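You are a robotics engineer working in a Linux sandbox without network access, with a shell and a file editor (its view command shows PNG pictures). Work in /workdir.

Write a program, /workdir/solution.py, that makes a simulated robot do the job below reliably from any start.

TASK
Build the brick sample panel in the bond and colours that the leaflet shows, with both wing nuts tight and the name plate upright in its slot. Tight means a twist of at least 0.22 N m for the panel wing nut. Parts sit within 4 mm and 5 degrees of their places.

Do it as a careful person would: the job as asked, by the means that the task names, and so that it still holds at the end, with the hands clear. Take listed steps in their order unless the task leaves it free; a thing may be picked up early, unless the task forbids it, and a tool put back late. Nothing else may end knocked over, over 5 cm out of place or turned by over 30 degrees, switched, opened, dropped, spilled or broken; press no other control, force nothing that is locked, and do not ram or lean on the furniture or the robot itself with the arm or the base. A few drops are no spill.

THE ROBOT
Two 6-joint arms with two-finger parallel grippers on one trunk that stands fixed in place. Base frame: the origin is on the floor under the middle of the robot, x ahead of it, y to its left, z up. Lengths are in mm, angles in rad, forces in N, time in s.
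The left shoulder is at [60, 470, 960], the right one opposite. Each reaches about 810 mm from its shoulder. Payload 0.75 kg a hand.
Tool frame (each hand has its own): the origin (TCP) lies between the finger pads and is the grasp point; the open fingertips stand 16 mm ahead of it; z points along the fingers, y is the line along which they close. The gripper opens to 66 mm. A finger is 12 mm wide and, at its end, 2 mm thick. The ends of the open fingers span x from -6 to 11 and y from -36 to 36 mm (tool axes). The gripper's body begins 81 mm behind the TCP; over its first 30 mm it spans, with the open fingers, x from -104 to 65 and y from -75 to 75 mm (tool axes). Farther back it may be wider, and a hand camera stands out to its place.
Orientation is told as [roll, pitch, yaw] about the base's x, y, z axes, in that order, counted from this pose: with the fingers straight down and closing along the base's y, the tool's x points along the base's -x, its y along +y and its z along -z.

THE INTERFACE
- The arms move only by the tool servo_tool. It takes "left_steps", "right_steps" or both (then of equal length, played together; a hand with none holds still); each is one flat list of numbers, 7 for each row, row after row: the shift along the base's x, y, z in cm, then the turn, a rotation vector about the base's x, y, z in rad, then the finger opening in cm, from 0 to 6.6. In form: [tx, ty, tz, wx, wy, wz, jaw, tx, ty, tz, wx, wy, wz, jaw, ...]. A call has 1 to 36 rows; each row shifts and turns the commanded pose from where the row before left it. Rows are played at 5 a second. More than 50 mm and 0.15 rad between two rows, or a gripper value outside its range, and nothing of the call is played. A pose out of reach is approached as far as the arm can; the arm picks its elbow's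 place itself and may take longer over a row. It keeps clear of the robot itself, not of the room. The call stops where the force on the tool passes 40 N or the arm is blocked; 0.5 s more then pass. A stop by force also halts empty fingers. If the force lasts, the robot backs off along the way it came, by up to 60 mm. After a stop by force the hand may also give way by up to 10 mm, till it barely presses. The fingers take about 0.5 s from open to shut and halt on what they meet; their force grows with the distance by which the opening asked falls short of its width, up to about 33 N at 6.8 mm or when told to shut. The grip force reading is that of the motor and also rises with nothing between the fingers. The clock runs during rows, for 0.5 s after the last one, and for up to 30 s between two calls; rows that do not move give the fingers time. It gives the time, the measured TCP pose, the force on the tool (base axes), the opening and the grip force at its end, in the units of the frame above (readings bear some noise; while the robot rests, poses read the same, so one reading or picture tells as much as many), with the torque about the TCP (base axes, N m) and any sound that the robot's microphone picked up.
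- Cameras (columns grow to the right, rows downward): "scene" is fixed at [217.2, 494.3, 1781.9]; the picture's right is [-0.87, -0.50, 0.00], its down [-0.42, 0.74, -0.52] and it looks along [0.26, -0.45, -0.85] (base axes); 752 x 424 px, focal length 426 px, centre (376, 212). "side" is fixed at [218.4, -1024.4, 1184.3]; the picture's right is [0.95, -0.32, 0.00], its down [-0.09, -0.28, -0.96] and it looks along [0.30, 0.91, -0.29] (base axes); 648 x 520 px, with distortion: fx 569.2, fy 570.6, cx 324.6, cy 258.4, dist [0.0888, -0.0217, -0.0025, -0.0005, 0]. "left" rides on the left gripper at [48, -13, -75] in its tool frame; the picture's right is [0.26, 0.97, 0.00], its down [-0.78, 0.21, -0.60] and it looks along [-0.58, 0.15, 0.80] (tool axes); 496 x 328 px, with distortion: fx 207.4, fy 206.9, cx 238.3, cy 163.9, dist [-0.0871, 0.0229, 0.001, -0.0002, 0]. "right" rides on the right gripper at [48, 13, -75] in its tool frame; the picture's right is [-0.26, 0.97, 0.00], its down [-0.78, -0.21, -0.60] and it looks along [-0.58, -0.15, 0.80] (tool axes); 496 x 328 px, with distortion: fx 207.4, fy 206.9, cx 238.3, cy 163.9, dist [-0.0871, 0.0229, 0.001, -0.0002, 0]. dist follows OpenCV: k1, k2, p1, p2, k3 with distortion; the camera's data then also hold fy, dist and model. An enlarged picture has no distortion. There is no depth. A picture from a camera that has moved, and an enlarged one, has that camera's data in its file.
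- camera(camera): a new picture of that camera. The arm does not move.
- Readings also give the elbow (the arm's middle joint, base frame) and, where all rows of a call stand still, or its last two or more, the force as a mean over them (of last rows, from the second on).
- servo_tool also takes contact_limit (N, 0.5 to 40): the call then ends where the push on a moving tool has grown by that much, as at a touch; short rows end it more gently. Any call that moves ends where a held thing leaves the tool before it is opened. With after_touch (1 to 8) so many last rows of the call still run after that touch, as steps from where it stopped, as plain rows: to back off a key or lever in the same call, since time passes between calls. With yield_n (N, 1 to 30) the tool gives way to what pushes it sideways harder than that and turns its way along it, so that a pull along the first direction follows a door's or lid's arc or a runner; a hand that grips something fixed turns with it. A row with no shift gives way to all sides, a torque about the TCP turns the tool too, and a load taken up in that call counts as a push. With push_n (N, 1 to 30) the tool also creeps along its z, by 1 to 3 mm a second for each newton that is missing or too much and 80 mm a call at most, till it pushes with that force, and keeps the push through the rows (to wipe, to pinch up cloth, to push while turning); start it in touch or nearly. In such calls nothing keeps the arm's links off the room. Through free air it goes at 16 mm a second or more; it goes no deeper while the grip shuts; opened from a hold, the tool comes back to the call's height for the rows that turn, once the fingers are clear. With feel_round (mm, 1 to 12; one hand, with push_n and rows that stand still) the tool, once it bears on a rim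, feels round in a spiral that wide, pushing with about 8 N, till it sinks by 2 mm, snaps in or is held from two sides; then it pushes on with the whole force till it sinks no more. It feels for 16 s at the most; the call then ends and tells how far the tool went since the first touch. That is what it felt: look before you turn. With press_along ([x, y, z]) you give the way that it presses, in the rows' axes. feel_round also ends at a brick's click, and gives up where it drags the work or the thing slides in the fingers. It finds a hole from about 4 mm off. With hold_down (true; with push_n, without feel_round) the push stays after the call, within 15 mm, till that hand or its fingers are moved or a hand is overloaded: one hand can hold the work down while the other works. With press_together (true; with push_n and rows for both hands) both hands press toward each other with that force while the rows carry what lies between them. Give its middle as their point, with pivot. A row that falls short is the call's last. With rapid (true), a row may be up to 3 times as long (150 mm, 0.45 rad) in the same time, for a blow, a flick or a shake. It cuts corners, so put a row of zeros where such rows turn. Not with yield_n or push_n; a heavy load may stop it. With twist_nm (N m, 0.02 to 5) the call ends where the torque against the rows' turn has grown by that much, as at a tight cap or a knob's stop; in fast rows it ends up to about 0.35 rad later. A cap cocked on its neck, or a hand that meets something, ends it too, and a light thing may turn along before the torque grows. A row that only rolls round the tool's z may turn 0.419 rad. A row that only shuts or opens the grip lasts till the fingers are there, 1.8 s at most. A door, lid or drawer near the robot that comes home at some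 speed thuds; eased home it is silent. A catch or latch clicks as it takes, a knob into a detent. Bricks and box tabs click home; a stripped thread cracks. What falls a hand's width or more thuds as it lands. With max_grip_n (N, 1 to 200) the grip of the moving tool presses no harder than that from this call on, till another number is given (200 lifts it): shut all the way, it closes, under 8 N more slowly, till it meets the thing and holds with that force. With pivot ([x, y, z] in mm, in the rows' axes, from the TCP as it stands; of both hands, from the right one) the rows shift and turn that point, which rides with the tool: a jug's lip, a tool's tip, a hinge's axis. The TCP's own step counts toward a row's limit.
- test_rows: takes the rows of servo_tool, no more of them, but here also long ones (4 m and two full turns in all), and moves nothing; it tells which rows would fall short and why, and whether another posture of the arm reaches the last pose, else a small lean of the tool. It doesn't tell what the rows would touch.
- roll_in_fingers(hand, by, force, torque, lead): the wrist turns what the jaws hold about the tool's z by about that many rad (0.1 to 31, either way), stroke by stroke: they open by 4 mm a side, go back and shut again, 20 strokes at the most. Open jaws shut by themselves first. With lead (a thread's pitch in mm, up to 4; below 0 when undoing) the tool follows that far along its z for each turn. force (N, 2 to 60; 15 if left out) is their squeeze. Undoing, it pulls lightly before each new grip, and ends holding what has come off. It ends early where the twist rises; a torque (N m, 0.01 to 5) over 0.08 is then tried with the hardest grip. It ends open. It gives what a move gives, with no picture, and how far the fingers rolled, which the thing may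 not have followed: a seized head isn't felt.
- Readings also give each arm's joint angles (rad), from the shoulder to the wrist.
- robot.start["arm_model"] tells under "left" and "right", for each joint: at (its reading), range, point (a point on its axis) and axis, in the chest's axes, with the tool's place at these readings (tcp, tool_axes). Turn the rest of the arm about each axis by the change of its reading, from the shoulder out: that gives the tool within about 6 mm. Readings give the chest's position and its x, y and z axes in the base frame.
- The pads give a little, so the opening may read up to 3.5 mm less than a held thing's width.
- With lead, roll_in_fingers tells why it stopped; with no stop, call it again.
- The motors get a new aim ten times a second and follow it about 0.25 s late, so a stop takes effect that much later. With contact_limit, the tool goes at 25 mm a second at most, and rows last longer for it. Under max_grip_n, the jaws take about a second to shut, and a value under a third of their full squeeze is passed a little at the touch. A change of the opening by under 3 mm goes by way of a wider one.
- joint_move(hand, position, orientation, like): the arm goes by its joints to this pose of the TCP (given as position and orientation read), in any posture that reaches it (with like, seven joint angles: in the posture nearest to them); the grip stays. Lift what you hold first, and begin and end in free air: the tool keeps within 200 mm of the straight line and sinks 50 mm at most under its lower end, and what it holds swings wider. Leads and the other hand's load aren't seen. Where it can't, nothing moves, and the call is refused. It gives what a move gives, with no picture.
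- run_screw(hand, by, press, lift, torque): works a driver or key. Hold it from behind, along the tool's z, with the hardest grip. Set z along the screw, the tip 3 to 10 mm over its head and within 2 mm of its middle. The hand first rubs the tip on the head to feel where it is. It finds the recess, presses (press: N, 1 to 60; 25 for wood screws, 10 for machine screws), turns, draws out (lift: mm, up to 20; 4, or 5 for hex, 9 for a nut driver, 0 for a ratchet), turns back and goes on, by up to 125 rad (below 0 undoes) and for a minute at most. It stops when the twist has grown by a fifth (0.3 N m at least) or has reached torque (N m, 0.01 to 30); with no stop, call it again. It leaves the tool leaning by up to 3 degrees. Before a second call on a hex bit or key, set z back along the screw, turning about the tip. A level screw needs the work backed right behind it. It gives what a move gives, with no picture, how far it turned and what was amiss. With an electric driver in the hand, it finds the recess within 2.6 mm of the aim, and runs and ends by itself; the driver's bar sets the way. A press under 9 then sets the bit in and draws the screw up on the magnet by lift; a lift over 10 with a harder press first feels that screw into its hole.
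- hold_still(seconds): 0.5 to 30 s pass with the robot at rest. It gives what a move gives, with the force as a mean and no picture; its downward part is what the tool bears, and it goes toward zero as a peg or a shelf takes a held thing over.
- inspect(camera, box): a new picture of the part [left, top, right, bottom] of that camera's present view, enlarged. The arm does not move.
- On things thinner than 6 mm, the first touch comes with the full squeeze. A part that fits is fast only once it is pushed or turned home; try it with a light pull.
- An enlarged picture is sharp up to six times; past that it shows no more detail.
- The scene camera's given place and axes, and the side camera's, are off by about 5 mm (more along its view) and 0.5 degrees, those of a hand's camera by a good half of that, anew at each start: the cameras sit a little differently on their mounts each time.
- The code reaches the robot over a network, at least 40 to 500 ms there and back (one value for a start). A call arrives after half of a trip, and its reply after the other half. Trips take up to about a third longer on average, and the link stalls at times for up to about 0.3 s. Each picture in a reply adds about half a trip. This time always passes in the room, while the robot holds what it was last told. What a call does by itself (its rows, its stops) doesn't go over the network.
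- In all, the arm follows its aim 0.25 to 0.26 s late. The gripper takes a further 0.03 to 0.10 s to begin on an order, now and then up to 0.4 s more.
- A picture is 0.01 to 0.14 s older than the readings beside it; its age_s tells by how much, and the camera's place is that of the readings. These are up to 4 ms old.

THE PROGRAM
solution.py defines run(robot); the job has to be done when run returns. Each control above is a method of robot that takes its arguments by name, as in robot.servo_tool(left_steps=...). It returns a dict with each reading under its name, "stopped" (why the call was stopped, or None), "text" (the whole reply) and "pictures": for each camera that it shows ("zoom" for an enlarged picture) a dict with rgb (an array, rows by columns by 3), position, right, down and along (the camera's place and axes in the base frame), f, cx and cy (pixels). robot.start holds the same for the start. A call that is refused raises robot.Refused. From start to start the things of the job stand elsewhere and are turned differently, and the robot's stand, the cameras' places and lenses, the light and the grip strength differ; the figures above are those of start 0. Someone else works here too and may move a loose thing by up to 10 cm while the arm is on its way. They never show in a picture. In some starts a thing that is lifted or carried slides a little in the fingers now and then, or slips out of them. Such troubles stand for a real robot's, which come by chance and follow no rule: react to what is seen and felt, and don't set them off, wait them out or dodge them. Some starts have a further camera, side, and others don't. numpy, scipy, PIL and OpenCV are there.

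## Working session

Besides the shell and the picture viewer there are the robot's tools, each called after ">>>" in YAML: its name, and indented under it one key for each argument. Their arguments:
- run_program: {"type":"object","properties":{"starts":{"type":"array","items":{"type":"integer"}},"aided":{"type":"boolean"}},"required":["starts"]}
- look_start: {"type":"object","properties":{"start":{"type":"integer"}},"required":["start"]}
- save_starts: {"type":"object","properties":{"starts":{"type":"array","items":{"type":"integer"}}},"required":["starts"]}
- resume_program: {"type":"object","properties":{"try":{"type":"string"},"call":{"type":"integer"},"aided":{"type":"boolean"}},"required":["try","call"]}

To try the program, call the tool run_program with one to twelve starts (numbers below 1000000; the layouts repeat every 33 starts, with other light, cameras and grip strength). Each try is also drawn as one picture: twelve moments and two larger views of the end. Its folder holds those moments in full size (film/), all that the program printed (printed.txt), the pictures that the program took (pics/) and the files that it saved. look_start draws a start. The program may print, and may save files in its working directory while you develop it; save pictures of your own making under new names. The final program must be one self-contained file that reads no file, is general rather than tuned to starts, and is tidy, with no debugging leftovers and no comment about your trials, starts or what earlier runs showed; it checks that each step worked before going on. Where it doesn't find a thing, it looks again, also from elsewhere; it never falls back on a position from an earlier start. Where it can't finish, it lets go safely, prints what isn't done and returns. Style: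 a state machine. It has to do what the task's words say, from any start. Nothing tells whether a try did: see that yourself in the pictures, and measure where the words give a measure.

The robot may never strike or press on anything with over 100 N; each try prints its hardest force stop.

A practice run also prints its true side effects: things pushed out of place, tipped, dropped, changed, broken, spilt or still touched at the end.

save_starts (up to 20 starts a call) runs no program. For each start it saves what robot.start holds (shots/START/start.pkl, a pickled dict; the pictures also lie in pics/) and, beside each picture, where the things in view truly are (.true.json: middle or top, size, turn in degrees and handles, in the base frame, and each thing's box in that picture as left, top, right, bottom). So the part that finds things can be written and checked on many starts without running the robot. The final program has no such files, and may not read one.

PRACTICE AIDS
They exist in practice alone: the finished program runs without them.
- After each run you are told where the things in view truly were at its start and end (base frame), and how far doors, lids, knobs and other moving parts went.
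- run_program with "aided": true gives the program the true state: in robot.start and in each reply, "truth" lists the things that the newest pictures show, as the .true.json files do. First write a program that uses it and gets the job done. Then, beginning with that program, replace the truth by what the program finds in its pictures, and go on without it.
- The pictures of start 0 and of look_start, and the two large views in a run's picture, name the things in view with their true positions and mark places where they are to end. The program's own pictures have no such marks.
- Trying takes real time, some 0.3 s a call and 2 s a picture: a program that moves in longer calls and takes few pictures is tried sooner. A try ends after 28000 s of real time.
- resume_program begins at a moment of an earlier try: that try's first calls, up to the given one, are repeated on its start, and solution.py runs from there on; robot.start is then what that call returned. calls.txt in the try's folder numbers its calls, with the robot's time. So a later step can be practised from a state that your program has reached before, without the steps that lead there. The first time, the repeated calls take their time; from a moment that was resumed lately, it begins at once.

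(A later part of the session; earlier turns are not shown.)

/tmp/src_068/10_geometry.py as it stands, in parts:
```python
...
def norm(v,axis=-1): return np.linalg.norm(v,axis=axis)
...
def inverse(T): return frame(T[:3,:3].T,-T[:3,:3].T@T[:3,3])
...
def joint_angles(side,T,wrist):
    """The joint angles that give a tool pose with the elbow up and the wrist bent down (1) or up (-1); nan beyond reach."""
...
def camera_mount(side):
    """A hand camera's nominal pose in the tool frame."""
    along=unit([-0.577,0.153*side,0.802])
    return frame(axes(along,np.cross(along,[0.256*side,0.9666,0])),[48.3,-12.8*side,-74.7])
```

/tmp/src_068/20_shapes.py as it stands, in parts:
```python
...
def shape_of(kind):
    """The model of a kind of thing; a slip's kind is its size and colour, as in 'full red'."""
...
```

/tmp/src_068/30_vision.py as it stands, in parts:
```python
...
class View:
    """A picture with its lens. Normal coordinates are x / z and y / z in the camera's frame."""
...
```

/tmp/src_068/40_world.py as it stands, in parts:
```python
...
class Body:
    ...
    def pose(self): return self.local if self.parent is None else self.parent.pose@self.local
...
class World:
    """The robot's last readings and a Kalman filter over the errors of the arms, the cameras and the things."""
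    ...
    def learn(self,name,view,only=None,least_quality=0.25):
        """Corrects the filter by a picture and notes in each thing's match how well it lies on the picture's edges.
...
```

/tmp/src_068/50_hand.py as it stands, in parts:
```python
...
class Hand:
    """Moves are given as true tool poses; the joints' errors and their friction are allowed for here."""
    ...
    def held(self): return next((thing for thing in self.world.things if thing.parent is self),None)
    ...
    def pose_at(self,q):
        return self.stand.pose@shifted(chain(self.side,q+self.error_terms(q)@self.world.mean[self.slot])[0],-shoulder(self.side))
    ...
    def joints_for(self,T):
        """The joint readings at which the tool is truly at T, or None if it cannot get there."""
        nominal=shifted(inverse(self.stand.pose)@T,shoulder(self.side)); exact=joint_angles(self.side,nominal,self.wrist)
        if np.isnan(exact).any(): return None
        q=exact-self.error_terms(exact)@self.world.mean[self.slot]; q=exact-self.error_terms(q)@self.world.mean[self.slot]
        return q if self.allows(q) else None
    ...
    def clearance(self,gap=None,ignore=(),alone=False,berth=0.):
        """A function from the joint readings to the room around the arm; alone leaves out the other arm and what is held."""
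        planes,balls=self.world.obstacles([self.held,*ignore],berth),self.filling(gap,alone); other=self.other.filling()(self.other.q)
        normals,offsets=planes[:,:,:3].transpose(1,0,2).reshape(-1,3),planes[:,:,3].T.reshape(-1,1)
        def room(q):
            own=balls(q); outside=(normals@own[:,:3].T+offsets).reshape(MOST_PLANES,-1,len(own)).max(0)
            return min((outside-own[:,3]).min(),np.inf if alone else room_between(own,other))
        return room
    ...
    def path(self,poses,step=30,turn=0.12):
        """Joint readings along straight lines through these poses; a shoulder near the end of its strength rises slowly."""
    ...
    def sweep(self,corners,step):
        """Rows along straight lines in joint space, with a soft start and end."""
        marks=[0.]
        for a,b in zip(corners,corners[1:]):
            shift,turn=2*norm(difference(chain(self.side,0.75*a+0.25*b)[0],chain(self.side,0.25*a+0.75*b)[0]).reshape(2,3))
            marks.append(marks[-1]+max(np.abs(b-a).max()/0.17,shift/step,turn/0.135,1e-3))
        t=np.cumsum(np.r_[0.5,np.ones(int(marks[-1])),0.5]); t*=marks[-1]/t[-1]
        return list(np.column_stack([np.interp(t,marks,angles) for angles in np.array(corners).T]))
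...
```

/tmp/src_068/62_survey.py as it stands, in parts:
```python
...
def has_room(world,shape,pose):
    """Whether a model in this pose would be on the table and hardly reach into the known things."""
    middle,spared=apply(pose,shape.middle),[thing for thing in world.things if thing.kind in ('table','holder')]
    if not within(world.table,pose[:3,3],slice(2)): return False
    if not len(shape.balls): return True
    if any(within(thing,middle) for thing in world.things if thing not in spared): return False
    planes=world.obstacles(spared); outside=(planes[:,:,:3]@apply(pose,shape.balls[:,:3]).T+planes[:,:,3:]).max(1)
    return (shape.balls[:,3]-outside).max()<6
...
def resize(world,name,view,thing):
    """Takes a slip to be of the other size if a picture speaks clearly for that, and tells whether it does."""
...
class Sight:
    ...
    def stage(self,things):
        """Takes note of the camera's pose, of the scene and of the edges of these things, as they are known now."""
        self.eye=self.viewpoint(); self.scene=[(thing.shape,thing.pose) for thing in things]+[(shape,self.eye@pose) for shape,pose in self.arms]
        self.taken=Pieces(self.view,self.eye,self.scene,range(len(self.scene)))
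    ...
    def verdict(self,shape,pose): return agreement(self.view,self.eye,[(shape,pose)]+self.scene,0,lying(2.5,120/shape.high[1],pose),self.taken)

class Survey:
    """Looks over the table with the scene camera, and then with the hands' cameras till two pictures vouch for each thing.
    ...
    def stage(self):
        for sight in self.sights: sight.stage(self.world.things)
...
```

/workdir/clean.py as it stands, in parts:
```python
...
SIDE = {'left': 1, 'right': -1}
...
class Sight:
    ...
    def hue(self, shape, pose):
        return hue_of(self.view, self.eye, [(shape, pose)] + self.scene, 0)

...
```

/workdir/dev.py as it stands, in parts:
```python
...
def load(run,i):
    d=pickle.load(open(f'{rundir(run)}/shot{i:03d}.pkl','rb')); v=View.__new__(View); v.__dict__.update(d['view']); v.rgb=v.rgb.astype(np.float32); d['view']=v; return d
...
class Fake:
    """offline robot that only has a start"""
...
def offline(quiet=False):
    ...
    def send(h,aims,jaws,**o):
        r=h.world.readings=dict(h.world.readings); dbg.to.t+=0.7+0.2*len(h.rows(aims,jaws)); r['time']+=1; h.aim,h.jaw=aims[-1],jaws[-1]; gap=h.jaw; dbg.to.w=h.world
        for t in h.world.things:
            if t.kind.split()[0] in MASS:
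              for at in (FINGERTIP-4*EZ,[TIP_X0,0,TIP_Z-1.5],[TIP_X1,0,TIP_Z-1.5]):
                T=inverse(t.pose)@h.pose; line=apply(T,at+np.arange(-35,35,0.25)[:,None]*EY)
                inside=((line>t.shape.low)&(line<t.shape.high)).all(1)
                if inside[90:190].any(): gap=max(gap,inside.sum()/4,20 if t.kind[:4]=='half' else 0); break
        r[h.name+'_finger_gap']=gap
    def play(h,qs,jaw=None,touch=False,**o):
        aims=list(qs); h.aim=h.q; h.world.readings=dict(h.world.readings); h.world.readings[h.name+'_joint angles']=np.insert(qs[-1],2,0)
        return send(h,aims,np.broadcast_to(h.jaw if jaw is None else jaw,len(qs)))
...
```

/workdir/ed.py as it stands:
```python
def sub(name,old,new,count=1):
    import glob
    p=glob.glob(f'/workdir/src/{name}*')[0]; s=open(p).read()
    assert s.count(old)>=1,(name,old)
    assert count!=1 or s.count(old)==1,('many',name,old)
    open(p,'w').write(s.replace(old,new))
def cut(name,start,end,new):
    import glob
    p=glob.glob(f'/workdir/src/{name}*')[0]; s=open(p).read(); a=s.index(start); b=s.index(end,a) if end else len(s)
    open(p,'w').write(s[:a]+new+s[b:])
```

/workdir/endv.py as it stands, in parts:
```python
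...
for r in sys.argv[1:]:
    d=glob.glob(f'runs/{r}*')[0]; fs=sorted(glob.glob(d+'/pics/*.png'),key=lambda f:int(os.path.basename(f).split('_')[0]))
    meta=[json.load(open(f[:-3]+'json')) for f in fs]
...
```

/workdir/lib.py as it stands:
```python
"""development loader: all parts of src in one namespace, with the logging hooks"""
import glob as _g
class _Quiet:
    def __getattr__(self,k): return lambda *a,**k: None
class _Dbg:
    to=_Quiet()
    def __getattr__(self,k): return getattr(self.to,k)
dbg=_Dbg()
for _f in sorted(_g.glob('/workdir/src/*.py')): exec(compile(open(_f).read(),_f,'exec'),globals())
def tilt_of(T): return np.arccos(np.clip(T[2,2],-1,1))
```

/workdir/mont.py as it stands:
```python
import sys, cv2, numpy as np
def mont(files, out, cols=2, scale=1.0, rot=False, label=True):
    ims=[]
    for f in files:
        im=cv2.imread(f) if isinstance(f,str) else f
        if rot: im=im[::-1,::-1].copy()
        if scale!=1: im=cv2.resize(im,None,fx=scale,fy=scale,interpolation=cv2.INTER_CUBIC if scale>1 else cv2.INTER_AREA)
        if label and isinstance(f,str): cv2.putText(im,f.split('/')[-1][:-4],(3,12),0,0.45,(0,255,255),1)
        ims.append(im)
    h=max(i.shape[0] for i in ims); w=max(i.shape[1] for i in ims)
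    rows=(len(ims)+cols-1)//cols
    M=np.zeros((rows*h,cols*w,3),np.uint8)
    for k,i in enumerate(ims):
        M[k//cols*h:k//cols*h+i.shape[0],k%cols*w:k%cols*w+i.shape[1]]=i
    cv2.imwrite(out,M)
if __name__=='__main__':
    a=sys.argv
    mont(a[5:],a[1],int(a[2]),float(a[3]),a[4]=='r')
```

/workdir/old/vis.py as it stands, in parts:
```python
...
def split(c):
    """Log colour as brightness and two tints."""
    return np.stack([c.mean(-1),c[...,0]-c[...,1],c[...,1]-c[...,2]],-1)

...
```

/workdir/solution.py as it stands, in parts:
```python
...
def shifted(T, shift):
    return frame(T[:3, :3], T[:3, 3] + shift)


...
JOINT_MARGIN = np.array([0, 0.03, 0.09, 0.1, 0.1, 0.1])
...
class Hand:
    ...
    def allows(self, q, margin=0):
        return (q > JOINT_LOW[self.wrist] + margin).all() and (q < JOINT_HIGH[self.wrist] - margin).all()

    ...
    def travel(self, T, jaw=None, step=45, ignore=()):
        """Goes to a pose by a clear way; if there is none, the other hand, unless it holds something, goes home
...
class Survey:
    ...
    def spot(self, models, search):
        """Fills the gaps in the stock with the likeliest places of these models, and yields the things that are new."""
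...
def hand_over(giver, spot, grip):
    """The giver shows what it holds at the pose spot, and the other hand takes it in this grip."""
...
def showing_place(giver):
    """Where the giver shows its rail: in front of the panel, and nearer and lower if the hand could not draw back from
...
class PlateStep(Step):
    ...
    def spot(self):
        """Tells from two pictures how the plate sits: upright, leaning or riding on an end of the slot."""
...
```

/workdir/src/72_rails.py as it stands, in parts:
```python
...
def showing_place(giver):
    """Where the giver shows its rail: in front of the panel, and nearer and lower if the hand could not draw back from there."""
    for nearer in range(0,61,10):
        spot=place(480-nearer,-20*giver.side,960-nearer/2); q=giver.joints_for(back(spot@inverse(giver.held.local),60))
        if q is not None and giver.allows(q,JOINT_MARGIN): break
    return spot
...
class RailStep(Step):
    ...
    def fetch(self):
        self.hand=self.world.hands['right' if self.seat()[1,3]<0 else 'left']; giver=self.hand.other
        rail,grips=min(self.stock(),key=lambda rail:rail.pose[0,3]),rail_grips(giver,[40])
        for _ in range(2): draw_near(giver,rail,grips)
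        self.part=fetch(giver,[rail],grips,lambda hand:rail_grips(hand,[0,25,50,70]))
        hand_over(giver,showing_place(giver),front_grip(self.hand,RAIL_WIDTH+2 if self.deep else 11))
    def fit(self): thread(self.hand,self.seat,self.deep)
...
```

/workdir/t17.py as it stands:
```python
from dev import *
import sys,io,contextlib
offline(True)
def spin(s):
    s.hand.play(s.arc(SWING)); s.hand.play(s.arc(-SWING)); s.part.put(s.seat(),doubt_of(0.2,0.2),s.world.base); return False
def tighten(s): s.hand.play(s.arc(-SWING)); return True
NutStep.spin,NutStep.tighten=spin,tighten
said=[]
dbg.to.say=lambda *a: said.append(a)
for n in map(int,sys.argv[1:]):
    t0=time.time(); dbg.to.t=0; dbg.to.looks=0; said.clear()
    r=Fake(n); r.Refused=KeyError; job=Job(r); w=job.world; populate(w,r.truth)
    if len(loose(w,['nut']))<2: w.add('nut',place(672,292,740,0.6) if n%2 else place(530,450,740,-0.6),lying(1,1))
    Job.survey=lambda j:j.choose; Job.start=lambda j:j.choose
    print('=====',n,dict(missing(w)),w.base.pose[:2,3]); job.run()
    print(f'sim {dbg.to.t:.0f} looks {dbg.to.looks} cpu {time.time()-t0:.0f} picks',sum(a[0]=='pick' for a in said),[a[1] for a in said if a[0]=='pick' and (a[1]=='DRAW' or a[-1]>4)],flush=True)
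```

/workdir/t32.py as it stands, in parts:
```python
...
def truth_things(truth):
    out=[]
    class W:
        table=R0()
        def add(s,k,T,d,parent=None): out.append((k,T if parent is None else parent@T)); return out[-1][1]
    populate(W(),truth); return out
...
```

View /workdir/v/a.png

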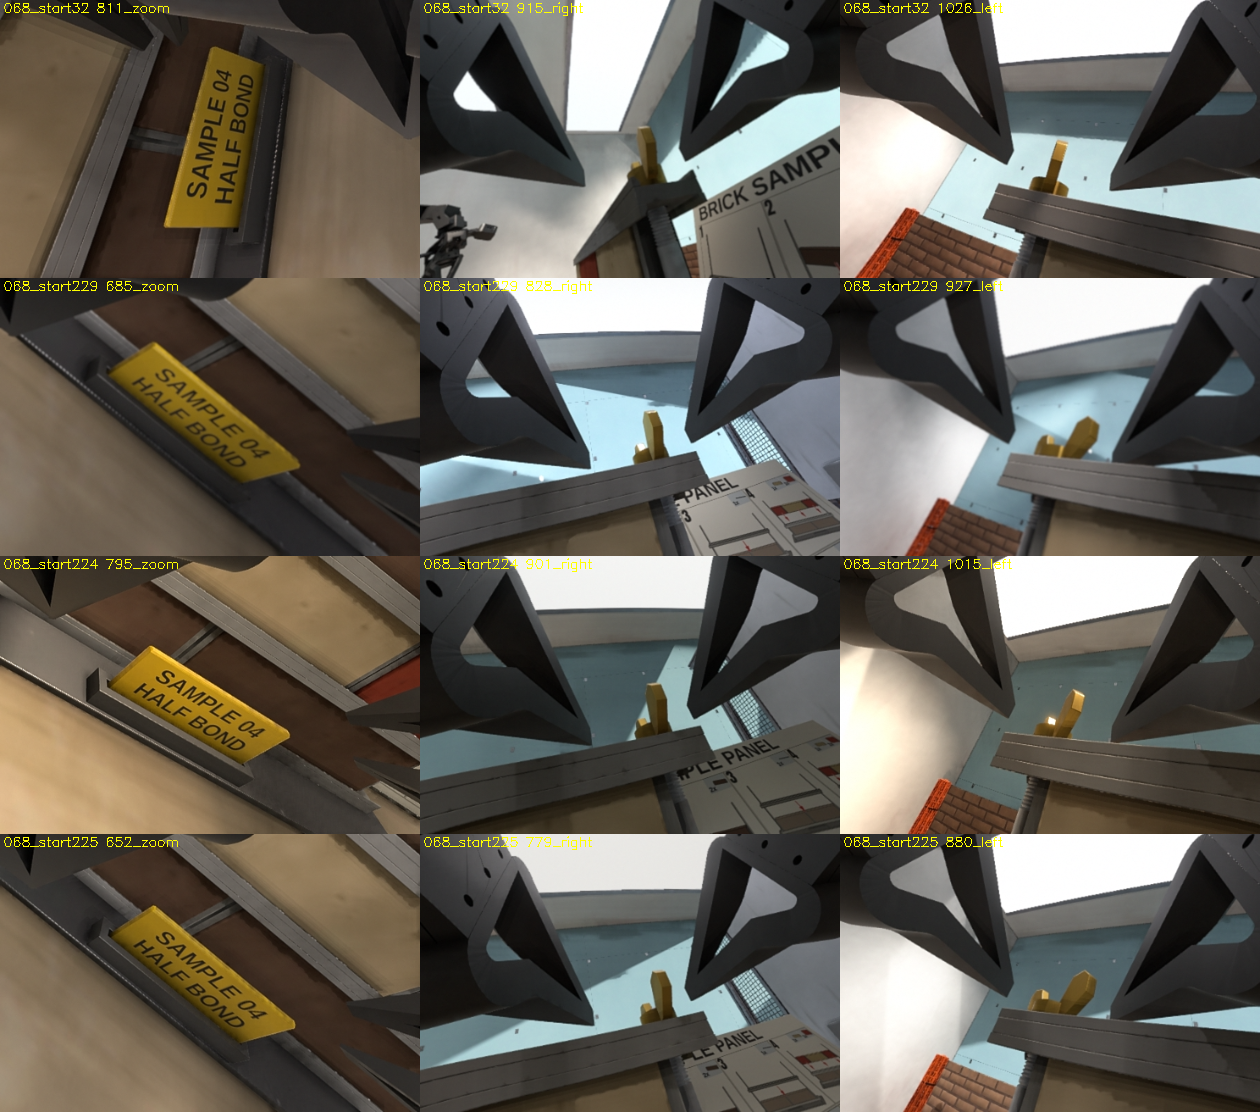

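```bash
cd /workdir && cat t32.py; sed -n 30,92p src/40_world.py; for r in 229 224; do grep -n -B4 -A4 "joint_move" runs/068_start$r/calls.txt | tail -n +8 | cut -d: -f2 | cut -d- -f2 | tr '\n' '|'; echo; done; ls runs/068_start225/pics | grep png | sort -n | head -22 | tr '\n' ' '; cat runs/068_start225/pics/003_zoom.json | tr -d ' \n'
```

```text
"""survey replay on logged pictures"""
import os; os.environ['OMP_NUM_THREADS']='1'
from replay import *
import multiprocessing as mp
def truth_things(truth):
    out=[]
    class W:
        table=R0()
        def add(s,k,T,d,parent=None): out.append((k,T if parent is None else parent@T)); return out[-1][1]
    populate(W(),truth); return out
def one(run):
    out=[]; fin={}
    class Q:
        def say(s,*a):
            if a[0] in ('found','RESIZED','REOPENED','again','KEPT','missing','doubtful'): out.append(' '.join(str(f1(x[:2],0) if isinstance(x,np.ndarray) else round(x,1+(abs(x)<1)) if isinstance(x,float) else x) for x in a))
        def __getattr__(s,k): return lambda *a,**k:None
    dbg.to=Q(); text=open(rundir(run)+'/log.txt').read().split(' missing ')[0]; ids=[int(x) for x in re.findall(r' look (\d+) ',text)]
    first=[load(run,i) for i in range(3)]; r=R0(); r.start=dict(first[0]['r'],pictures={c['cam']:pic(c['view']) for c in first}); w=World(r); prev=0; t0=time.time(); shots=[]
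    for i in ids:
        c=load(run,i)
        if i<2 or c['n']!=prev: shots.append(c)
        prev=c['n']
    def nxt(*a,**k):
        c=shots.pop(0); w.readings=dict(c['r'],time=len(shots)); out.append(f"-- {c['cam']}")
        for h in w.hands.values(): h.jaw=h.gap if h.gap>0.5 else 0
        return c['view']
    for _ in range(2): name=shots[0]['cam']; w.learn(name,nxt(),w.hands[name].fingers)
    out.clear(); lib.LOOKOUTS=[(c['cam'],0,0) for c in shots[1:]]; w.mosaic=w.picture=nxt; Hand.travel=lambda *a:None; lib.viewpoint=lambda *a:None
    s=Survey(w); s.run(); out.append(f'{time.time()-t0:.0f}s n={len(w.mean)}'); brief=out[-2:]
    got=[(t.kind,t.pose) for t in w.things]; pickle.dump(got,open(f'/tmp/sv_{run}.pkl','wb')); truth=first[2]['truth'] if not os.path.exists(rundir(run)+'/truth0.pkl') else pickle.load(open(rundir(run)+'/truth0.pkl','rb'))
    weak=[]
    for t in [t for t in w.things if t.kind in STOCK]:
        i=w.things.index(t); w.things.remove(t); s.stage(); f=s.rate('plate in holder' if t.kind=='plate' else t.kind,(t.parent or t).pose); w.things.insert(i,t); weak.append((round(float(f.score),1),int(f.votes),t.kind))
    brief.append(str(sorted(weak)[:3]))
    if truth:
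        for k,T in truth_things(truth):
            d=min([norm(P[:2,3]-T[:2,3]) for kk,P in got if kk==k],default=999)
            if d>(80 if k=='leaflet' else 12): brief.append(f'WRONG {k} {f1(T[:2,3],0)} {d:.0f}')
    open(f'/tmp/sv_{run}.txt','w').write(' | '.join(out).replace('| --','\n--')+'\n')
    return run,brief
if __name__=='__main__':
    runs=[os.path.basename(d) for a in sys.argv[1:] for d in sorted(glob.glob(f'runs/{a}*'))]
    for run,out in mp.Pool(2).imap(one,runs): print(run,' | '.join(out),flush=True)
    """Standard deviations along and about a body's own axes, given in mm and degrees."""
    return np.r_[np.broadcast_to(shift,3),np.broadcast_to(turn,3)*DEG]
def lying(shift,turn,pose=np.eye(4)):
    """The doubt of a thing that rests on the table; one that has fallen over may lie less evenly."""
    R=np.abs(pose[:3,:3].T@rz(yaw_of(pose))); lift,roll,pitch=(0.15,0.1,0.03) if stands(pose) else (0.5,1.5,1.5)
    return doubt_of(R@(shift,shift,lift),R@(roll,pitch,turn))

class World:
    """The robot's last readings and a Kalman filter over the errors of the arms, the cameras and the things."""
    def __init__(self,robot):
        self.robot,self.readings,self.thuds,self.missed=robot,robot.start,0,[]
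        self.mean,self.cov,self.first_doubts,self.things=np.zeros(0),np.zeros((0,0)),np.zeros(0),[]
        self.lenses={name:View(picture) for name,picture in robot.start['pictures'].items()}
        self.add('platform',np.eye(4),None); self.table,self.base=self.add('table',place(645,0,TABLE_Z),None),None
        self.hands={name:Hand(self,name) for name in SIDE}
        self.cameras={name:self.hands[name].camera if name in SIDE else Body(self,'camera',lens.told,doubt_of((5,5,8),0.5)) for name,lens in self.lenses.items()}
    def call(self,control,**arguments):
        reply=getattr(self.robot,control)(**arguments)
        if 'left_position' in reply: self.readings=reply
        self.thuds+='thud' in reply['text']
        dbg.called(self,control,arguments,reply)
        return reply
    def reserve(self,doubt):
        slot=slice(len(self.mean),len(self.mean)+len(doubt))
        self.mean,self.cov=np.pad(self.mean,(0,len(doubt))),np.pad(self.cov,(0,len(doubt)))
        self.forget(slot,0,doubt); self.first_doubts=np.r_[self.first_doubts,doubt]
        return slot
    def forget(self,slot,keep,doubt):
        self.mean[slot]*=keep; self.cov[slot]*=keep; self.cov[:,slot]*=keep; self.cov[slot,slot]+=np.diag(np.square(doubt))
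    def add(self,kind,pose,doubt,parent=None):
        self.things.append(Body(self,kind,pose,doubt,parent)); return self.things[-1]
    def add_seen(self,kind,pose,name,view):
        """Adds a thing that was found on the table in a picture; its place errs as that camera's does."""
        thing=self.add(kind,pose,lying(2,min(8,120/shape_of(kind).high[1]),pose)); camera=self.cameras[name]
        response=Pieces(view,camera.pose,[(thing.shape,pose)],[0]).response(); free=np.kron(np.eye(2),pose[:3,:3].T)[:,[0,1,5]]
        carry=np.eye(len(self.mean)); carry[thing.slot]+=free@np.linalg.lstsq(response@adjoint(pose)@free,response@camera.jacobian(),rcond=1e-4)[0]
        self.cov=carry@self.cov@carry.T
        return thing
    def bodies(self): return self.things+[part for hand in self.hands.values() for part in hand.parts()]
    def scene(self): return [(body.shape,body.pose) for body in self.bodies()]
    def picture(self,name,at=None,span=None):
        """A camera's picture; given a point and a span in mm, it is enlarged to about that much around the point."""
        lens,eye=self.lenses[name],self.cameras[name].pose
        zoom=1 if at is None else min(6,lens.size[1]*norm(at-eye[:3,3])/lens.f[1]/span)
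        if zoom<1.2: return View(self.call('camera',camera=name)['pictures'][name])
        half=lens.size/zoom/2; middle=np.clip(lens.project(eye,at),half,lens.size-half)
        return View(self.call('inspect',camera=name,box=[int(v) for v in np.r_[middle-half,middle+half]])['pictures']['zoom'])
    def mosaic(self,corners,grain):
        """The scene camera's view of the space within these corners, pieced together from enlarged pictures, at grain mm a pixel."""
        lens,eye=self.lenses['scene'],self.cameras['scene'].pose; pixels=lens.project(eye,corners)
        low,high=np.clip([pixels.min(0),pixels.max(0)],0,lens.size).astype(int)
        zoom=np.clip(norm(np.mean(corners,0)-eye[:3,3])/lens.f[1]/grain,1,6); tile=(lens.size/zoom).astype(int)
        whole=View(dict(self.robot.start['pictures']['scene'],dist=None,rgb=np.zeros((*((high-low)*zoom).astype(int)[::-1],3)),
            f=lens.f[0]*zoom,fy=lens.f[0]*zoom,cx=(lens.centre[0]+0.5-low[0])*zoom,cy=(lens.centre[1]+0.5-low[1])*zoom))
        for corner in itertools.product(*(range(a,b,size-4) for a,b,size in zip(low,high,tile))):
            corner=np.clip(np.array(corner)-2,0,lens.size-tile)
            part=View(self.call('inspect',camera='scene',box=[int(v) for v in np.r_[corner,corner+tile]])['pictures']['zoom'])
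            scale=whole.f/part.f; warp=np.column_stack([np.diag(scale),whole.centre-scale*part.centre])
            cv2.warpAffine(part.rgb,warp,whole.size.tolist(),whole.rgb,cv2.INTER_LINEAR,cv2.BORDER_TRANSPARENT)
        return whole
    def look(self,name,at=None,span=None):
        view=self.picture(name,at,span); self.learn(name,view); return view
    def align(self,camera,view,wanted,cov):
512 922.4 s servo_tool|513 924.7 s servo_tool|514 932.0 s servo_tool|515 933.8 s servo_tool|516 934.9 s joint_move|517 936.0 s joint_move|518 938.2 s servo_tool|519 939.6 s hold_still|520 940.0 s camera|521 940.5 s inspect||763 1490.8 s servo_tool|764 1494.7 s servo_tool|765 1495.1 s camera|766 1502.2 s servo_tool|767 1503.2 s joint_move|768 1504.3 s joint_move|769 1507.5 s servo_tool|770 1507.9 s camera|771 1511.1 s servo_tool|772 1514.2 s servo_tool||859 1798.0 s servo_tool|860 1805.9 s servo_tool|861 1809.7 s servo_tool|862 1813.2 s servo_tool|863 1814.3 s joint_move|864 1815.4 s joint_move|865 1817.7 s servo_tool|866 1818.0 s camera|867 1819.8 s servo_tool|868 1821.1 s servo_tool|
78 228.7 s servo_tool|79 229.9 s servo_tool|80 231.3 s servo_tool|81 232.4 s servo_tool|82 233.4 s joint_move|83 234.4 s joint_move|84 235.4 s servo_tool|85 237.1 s servo_tool|86 242.8 s servo_tool|87 248.8 s servo_tool||827 1519.6 s servo_tool|828 1525.4 s servo_tool|829 1529.2 s servo_tool|830 1534.2 s servo_tool|831 1535.2 s joint_move|832 1536.3 s joint_move|833 1539.9 s servo_tool|834 1540.2 s camera|835 1541.8 s servo_tool|836 1545.1 s servo_tool||948 1855.0 s servo_tool|949 1863.0 s servo_tool|950 1866.8 s servo_tool|951 1869.5 s servo_tool|952 1870.5 s joint_move|953 1871.6 s joint_move|954 1874.0 s servo_tool|955 1874.3 s camera|956 1876.0 s servo_tool|957 1877.2 s servo_tool|
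000_left.png 000_right.png 000_scene.png 000_side.png 006_zoom.png 007_zoom.png 008_zoom.png 009_zoom.png 012_left.png 015_left.png 018_right.png 021_right.png 024_right.png 027_left.png 030_left.png 032_left.png 043_zoom.png 044_left.png 049_zoom.png 050_left.png 056_zoom.png 057_left.png cat: runs/068_start225/pics/003_zoom.json: No such file or directory
```

```bash
cd /workdir && cat > at.py <<'EOF'
"""at.py run a b: pictures of calls a..b"""
import sys,glob,os,json,cv2
from mont import mont
ims=[]
for spec in sys.argv[2:]:
    r,a,b=spec.split(':'); d=glob.glob(f'runs/{r}*')[0]
    fs=[f for f in sorted(glob.glob(d+'/pics/*.png'),key=lambda f:int(os.path.basename(f).split('_')[0])) if '/000_' not in f]
    calls=[l.split() for l in open(d+'/calls.txt') if l[0].isdigit()]; pc=[c for c in calls if c[3] in ('camera','inspect')]
    assert len(pc)==len(fs),(len(pc),len(fs))
    print(' '.join(f'{c[0]}:{c[1]}:{c[3][:5]}' for c in calls if int(a)<=int(c[0])<=int(b)))
    for c,f in zip(pc,fs):
        if int(a)<=int(c[0])<=int(b):
            m=json.load(open(f[:-3]+'json')); im=cv2.resize(cv2.imread(f),(400,264))
            if m['down'][2]>0.1: im=im[::-1,::-1].copy()
            cv2.putText(im,f"#{c[0]} {os.path.basename(f)[:-4]} {[round(v) for v in m['position']]}",(3,12),0,0.42,(0,255,255),1); ims.append(im)
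mont(ims,'v/a.png',int(sys.argv[1]))
EOF
python3 at.py 4 068_start229:503:530 068_start224:70:84; cat runs/068_start225/pics/006_zoom.json | tr -d ' \n'; cat runs/068_start225/pics/012_left.json | tr -d ' \n'; cat replay.py | head -30; grep -n "class View" -A14 src/30_vision.py
```

```text
503:908.0:inspe 504:913.1:servo 505:913.5:camer 506:915.2:servo 507:915.6:camer 508:917.2:servo 509:918.4:servo 510:919.9:servo 511:921.2:servo 512:922.4:servo 513:924.7:servo 514:932.0:servo 515:933.8:servo 516:934.9:joint 517:936.0:joint 518:938.2:servo 519:939.6:hold_ 520:940.0:camer 521:940.5:inspe 522:942.2:servo 523:943.6:servo 524:945.5:servo 525:947.1:servo 526:948.8:servo 527:949.1:camer 528:952.4:servo 529:958.5:servo 530:958.8:inspe
70:219.5:servo 71:219.8:inspe 72:220.4:camer 73:221.0:inspe 74:225.1:servo 75:225.4:camer 76:227.0:servo 77:227.3:camer 78:228.7:servo 79:229.9:servo 80:231.3:servo 81:232.4:servo 82:233.4:joint 83:234.4:joint 84:235.4:servo
{"position":[-259.6,636.6,2025.0],"right":[-0.6505,-0.7595,0.0],"down":[-0.5856,0.5015,-0.6368],"along":[0.4837,-0.4142,-0.771],"f":1265.9,"cx":530.3,"cy":304.4,"age_s":0.06}{"position":[350.6,327.5,1217.8],"right":[-0.6942,0.4067,-0.5939],"down":[0.2049,0.9026,0.3787],"along":[0.69,0.1412,-0.7099],"f":207.4,"cx":238.3,"cy":163.9,"fy":206.9,"dist":[-0.0871,0.0229,0.001,-0.0002,0],"model":"radial","age_s":0.018}"""estimation-only replay of logged shots"""
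from dev import *
import sys,re
RUNS=['050','051','052','053','054_start24','054_start25','054_start26','054_start27']
ARM=('limb','gripper','finger -','finger +')
def pic(v): return dict(rgb=v.rgb,f=v.f[0],fy=v.f[1],cx=v.centre[0]+0.5,cy=v.centre[1]+0.5,dist=v.distortion,along=v.told[:3,2],down=v.told[:3,1],position=v.told[:3,3])
class R0: pass
class Count:
    def __init__(s): s.n=0
    def say(s,*a): s.n+=a[0]=='REOPENED'
    def __getattr__(s,k): return lambda *a,**k:None
def replay(run,upto=999,verbose=False,hook=None):
    dbg.to=Count()
    n=min(upto,len(glob.glob(rundir(run)+'/shot*.pkl'))); first=[load(run,i) for i in range(3)]
    r=R0(); r.start=dict(first[0]['r'],pictures={c['cam']:pic(c['view']) for c in first}); w=World(r); out=[]; prev=0; last=[]; mine=[]; was=[]
    for i in range(n):
        c=load(run,i); w.readings=dict(c['r'],time=i); name=c['cam']
        if name=='side': continue
        grips=[P for k,P in c['scene'] if k=='gripper']; logged=[(k,P) for k,P in c['scene'] if k not in ARM][2:]
        for h,G in zip(w.hands.values(),grips): h.load=c['load'][h.name]; h.jaw=h.gap if h.gap>0.5 else 0
        if i<2: w.learn(name,c['view'],w.hands[name].fingers); continue
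        if i==2: continue
        if c['n']==prev and i<12: continue
        prev=c['n']
        if i==3:
            text=open(rundir(run)+'/log.txt').read().split(' look 3 ')[0]
            for k,xyz,yaw in re.findall(r'found ([a-z ]+) \[(.*)\] (\S+)',text):
                mine+=take_in(w,Find(0,'plate in holder' if k=='plate' else k,k,place(*map(float,xyz.split()),float(yaw)*DEG)),name,c['view'])
            last=logged; was=[None]*len(mine); assert [t.kind for t in mine]==[k for k,_ in logged]
        B=[P for k,P in logged if k=='base'][0]; B0=[P for k,P in last if k=='base'][0]
2:class View:
3-    """A picture with its lens. Normal coordinates are x / z and y / z in the camera's frame."""
4-    def __init__(self,picture):
5-        self.rgb=picture['rgb'].astype(np.float32); self.size=np.array(self.rgb.shape[1::-1])
6-        self.f=np.array([picture['f'],picture.get('fy',picture['f'])],float)
7-        self.centre=np.array([picture['cx'],picture['cy']],float)-0.5
8-        self.distortion=picture.get('dist')
9-        self.told=frame(axes(picture['along'],np.array(picture['down'])),picture['position'])
10-        self.low,self.high=(self.normal(np.array([[u,self.centre[1]],[self.centre[0],v]])).diagonal() for u,v in ((0,0),self.size))
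11-    def pixel(self,n):
12-        if self.distortion is not None:
13-            k1,k2,p1,p2,k3=self.distortion[:5]; x,y=n[...,0],n[...,1]; r=x*x+y*y; gain=1+r*(k1+r*(k2+r*k3))
14-            n=np.stack([x*gain+2*p1*x*y+p2*(r+2*x*x),y*gain+p1*(r+2*y*y)+2*p2*x*y],-1)
15-        return n*self.f+self.centre
16-    def normal(self,pixels):
```

View /workdir/v/a.png

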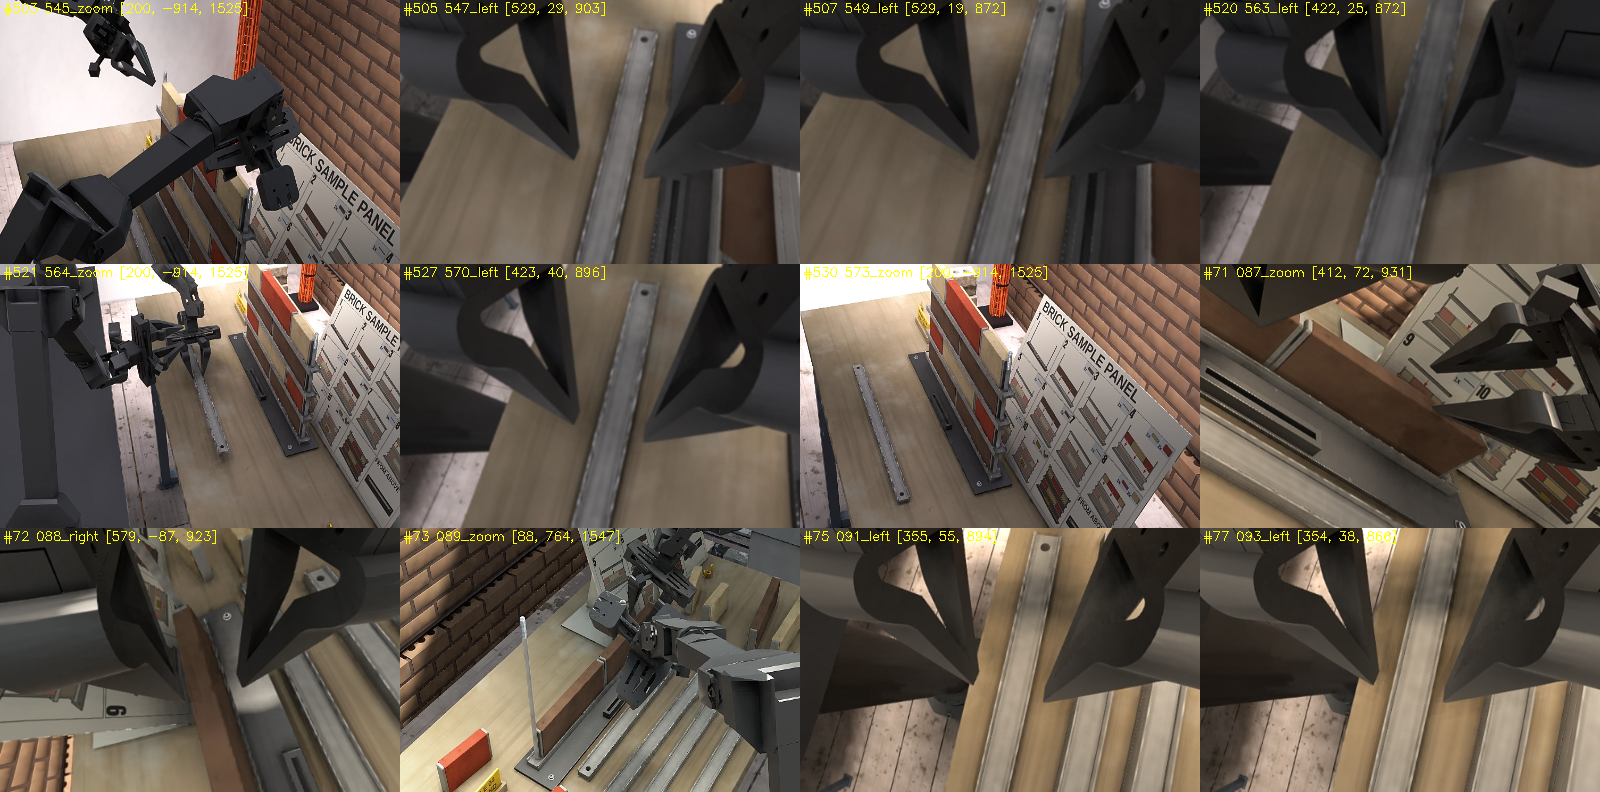

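>>> save_starts:
  starts: [31,32,225,229,28,29,30,224]

```text
shots/31: start.pkl, pics/000_scene.true.json, pics/000_right.true.json, pics/000_left.true.json, pics/000_side.true.json
shots/32: start.pkl, pics/000_scene.true.json, pics/000_right.true.json, pics/000_left.true.json, pics/000_side.true.json
shots/225: start.pkl, pics/000_scene.true.json, pics/000_right.true.json, pics/000_left.true.json, pics/000_side.true.json
shots/229: start.pkl, pics/000_scene.true.json, pics/000_right.true.json, pics/000_left.true.json, pics/000_side.true.json
shots/28: start.pkl, pics/000_scene.true.json, pics/000_right.true.json, pics/000_left.true.json, pics/000_side.true.json
shots/29: start.pkl, pics/000_scene.true.json, pics/000_right.true.json, pics/000_left.true.json, pics/000_side.true.json
shots/30: start.pkl, pics/000_scene.true.json, pics/000_right.true.json, pics/000_left.true.json, pics/000_side.true.json
shots/224: start.pkl, pics/000_scene.true.json, pics/000_right.true.json, pics/000_left.true.json, pics/000_side.true.json
```

```bash
cd /workdir && cat > t33.py <<'EOF'
"""first-survey replay on the pictures of a clean run"""
import os; os.environ['OMP_NUM_THREADS']='1'
from t32 import *
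def one(run):
    out=[]
    class Q:
        def say(s,*a):
            if a[0] in ('found','RESIZED','REOPENED','again','KEPT','missing','doubtful'): out.append(' '.join(str(f1(x[:2],0) if isinstance(x,np.ndarray) else round(x,1+(abs(x)<1)) if isinstance(x,float) else x) for x in a))
        def __getattr__(s,k): return lambda *a,**k:None
    dbg.to=Q(); r=Fake(int(run.split('start')[1])); w=World(r)
    fs=[f for f in sorted(glob.glob(f'runs/{run}/pics/*.png'),key=lambda f:int(os.path.basename(f).split('_')[0])) if '/000_' not in f]
    def setq(h,q): w.readings=dict(w.readings,time=w.readings['time']+1); w.readings[h.name+'_joint angles']=np.insert(q,2,0); w.readings[h.name+'_finger_gap']=0.; h.jaw=0
    def call(control,camera,**k):
        f=fs.pop(0); p=dict(json.load(open(f[:-3]+'json')),rgb=cv2.imread(f)[:,:,::-1]); name=f[:-4].split('_')[-1]; assert name in (camera,'zoom')
        if name in SIDE: setq(w.hands[name],joint_angles(SIDE[name],View(p).told@inverse(camera_mount(SIDE[name])),1)); out.append('-- '+os.path.basename(f))
        return dict(pictures={name:p})
    w.call=call; Hand.travel=lambda h,T,*a:T is None or setq(h,h.joints_for(T)); lib.viewpoint=lambda *a:None
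    for h in w.hands.values(): w.learn(h.name,w.lenses[h.name],h.fingers)
    s=Survey(w); s.run(); brief=out[-1:]; got=[(t.kind,t.pose) for t in w.things]
    for k,T in truth_things(r.truth):
        d=min([norm(P[:2,3]-T[:2,3]) for kk,P in got if kk==k],default=999)
        if d>(80 if k=='leaflet' else 12):
            brief.append(f'WRONG {k} {f1(T[:2,3],0)} {d:.0f}')
            if k!='plate':
                m='plate in holder' if k=='holder' else k; s.stage()
                brief.append(str([(sg.hue(shape_of(m),T),*np.round(sg.verdict(shape_of(m),T)[:2],2).tolist()) for sg in s.sights])+str(has_room(w,shape_of(m),T)))
    open(f'/tmp/sv_{run}.txt','w').write(' | '.join(out).replace('| --','\n--')+'\n')
    return run,brief
if __name__=='__main__':
    runs=[os.path.basename(d) for a in sys.argv[1:] for d in sorted(glob.glob(f'runs/{a}*'))]
    for run,out in mp.Pool(4).imap(one,runs): print(run,' | '.join(out),flush=True)
EOF
time python3 t33.py 067_start31 068_start32 068_start225 067_start29; for r in 068_start32 068_start225; do grep -o "^-- [0-9a-z_]*\|[a-zA-Z]* plate [^|]*" /tmp/sv_$r.txt | tr '\n' '|'; echo; done; grep -o "^-- [0-9a-z_]*\|[a-zA-Z]* [a-z]* buff [^|]*" /tmp/sv_067_start31.txt | tr '\n' '|'
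```

```text
067_start31 missing {'full buff': 1} ['nut'] | WRONG full buff [325 -367] 999 | [('table', 12.01, 0.51), (None, 0.0, 0.0), (None, 0.0, 0.0), ('buff', -1.49, 0.19), ('table', 2.15, 0.33), (None, 0.0, 0.0), (None, 0.0, 0.0)]True
068_start32 missing {} []
068_start225 missing {} []
067_start29 missing {} []
found plate [636 333] -0.9 8.3 1 |-- 010_left|again plate [636 317] -0.67 5.1 1 |-- 013_left|again plate [636 317] -0.65 7.9 2 |-- 016_right|-- 019_right|-- 022_right|-- 025_left|again plate [640 321] -0.66 15.0 4 |
found plate [633 321] 0.38 3.9 1 |-- 012_left|again plate [626 322] 0.81 4.7 1 |-- 015_left|again plate [627 321] 0.77 6.9 2 |-- 018_right|-- 021_right|-- 024_right|-- 027_left|again plate [629 324] 1.0 6.6 2 |
found half buff [533 -338] -3.1 10.1 1 |found half buff [591 -339] -3.3 10.2 1 |-- 014_left|again half buff [525 -328] -3.0 10.4 1 |again half buff [583 -329] -3.2 10.3 1 |-- 017_left|again half buff [524 -327] -3.0 10.4 1 |again half buff [582 -328] -3.1 10.3 1 |-- 020_right|again half buff [524 -328] -3.0 10.4 1 |again half buff [581 -328] -3.1 10.3 1 |-- 023_right|again half buff [526 -327] -2.9 12.6 2 |again half buff [583 -327] -3.0 10.3 1 |-- 026_right|again half buff [583 -328] -3.1 14.7 2 |-- 029_left|again half buff [581 -324] -2.9 14.7 2 |again half buff [524 -324] -2.8 19.2 4 |
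real	3m43.257s
user	6m58.735s
sys	0m5.623s
```

```bash
cd /workdir && cat > /tmp/t6.py <<'EOF'
import sys; sys.path.insert(0,'/workdir')
from dev import *
import inspect
real=Hand.follow
def follow(h,corners,jaw,step):
    if h.held is not None and h.held.kind=='rail' and h.name=='left' and h.pose[0,3]>490:
        qs=[h.q]+h.sweep(corners,step); a,b=h.clearance(jaw),h.clearance(jaw,alone=True)
        for q in qs: print(h.pose_at(q)[:3,3].round(),q.round(2),round(float(a(q))),round(float(b(q))))
    real(h,corners,jaw,step)
Hand.follow=follow
exec(open('/workdir/t17.py').read())
EOF
OMP_NUM_THREADS=1 python3 /tmp/t6.py 31
```

```text
===== 31 {} [620. -10.]
[491.  34. 826.] [0.66 0.88 1.06 0.52 0.95 1.94] 38 38
[491.  32. 845.] [0.66 0.85 1.04 0.51 0.99 1.97] 38 38
[490.  29. 882.] [0.67 0.81 0.99 0.49 1.06 2.03] 39 39
[487.  28. 920.] [0.67 0.77 0.94 0.46 1.14 2.09] 42 42
[483.  29. 957.] [0.68 0.72 0.9  0.44 1.21 2.15] 51 51
[480.  31. 976.] [0.68 0.7  0.87 0.42 1.25 2.18] 54 54
sim 647 looks 196 cpu 10 picks 22 ['DRAW']
```

```bash
cd /workdir && cat > /tmp/e3.py <<'EOF'
import sys; sys.path.insert(0,'/workdir')
from ed import *
sub('72','''        hand_over(giver,showing_place(giver),''','''        spot=showing_place(giver); beyond=rail.pose[0,3]-spot[0,3]
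        if beyond>15: giver.travel(shifted(giver.pose,[-beyond,0,15]))
        hand_over(giver,spot,''')
sub('72','giver.allows(q,JOINT_MARGIN): break','giver.allows(q,2*JOINT_MARGIN): break')
EOF
python3 /tmp/e3.py && python3 build.py solution.py && (OMP_NUM_THREADS=1 python3 t17.py 4 & OMP_NUM_THREADS=1 python3 t17.py 1 & OMP_NUM_THREADS=1 python3 t17.py 28 & OMP_NUM_THREADS=1 python3 /tmp/t6.py 31; wait); python3 - <<'EOF'
import glob,re,collections
c=collections.defaultdict(list)
for d in sorted(glob.glob('/workdir/runs/0[56]*')):
    n=int(d.split('start')[1]); k=sum(1 for _ in open(d+'/calls.txt'))
    if k>600: c[n%33].append(d.split('/')[-1])
print('never in full:',[l for l in range(33) if l not in c])
EOF
```

```text
3642 lines; too long: []
===== 28 {} [620. -10.]
sim 624 looks 192 cpu 21 picks 20 []
===== 31 {} [620. -10.]
[491.  34. 826.] [0.66 0.88 1.06 0.52 0.95 1.94] 38 38
[491.  32. 845.] [0.66 0.85 1.04 0.51 0.99 1.97] 38 38
[490.  29. 882.] [0.67 0.81 0.99 0.49 1.06 2.03] 39 39
[487.  28. 920.] [0.67 0.77 0.94 0.46 1.14 2.09] 42 42
[483.  29. 957.] [0.68 0.72 0.9  0.44 1.21 2.15] 51 51
[480.  31. 976.] [0.68 0.7  0.87 0.42 1.25 2.18] 54 54
sim 647 looks 196 cpu 21 picks 22 ['DRAW']
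===== 4 {} [670. -60.]
sim 645 looks 192 cpu 23 picks 21 ['half red', 'DRAW', 'plate']
===== 1 {} [670. -60.]
sim 662 looks 196 cpu 26 picks 23 ['half red', 'DRAW', 'DRAW', 'plate', 'nut']
never in full: [1, 5, 6, 7, 13, 14, 15, 17, 19]
```

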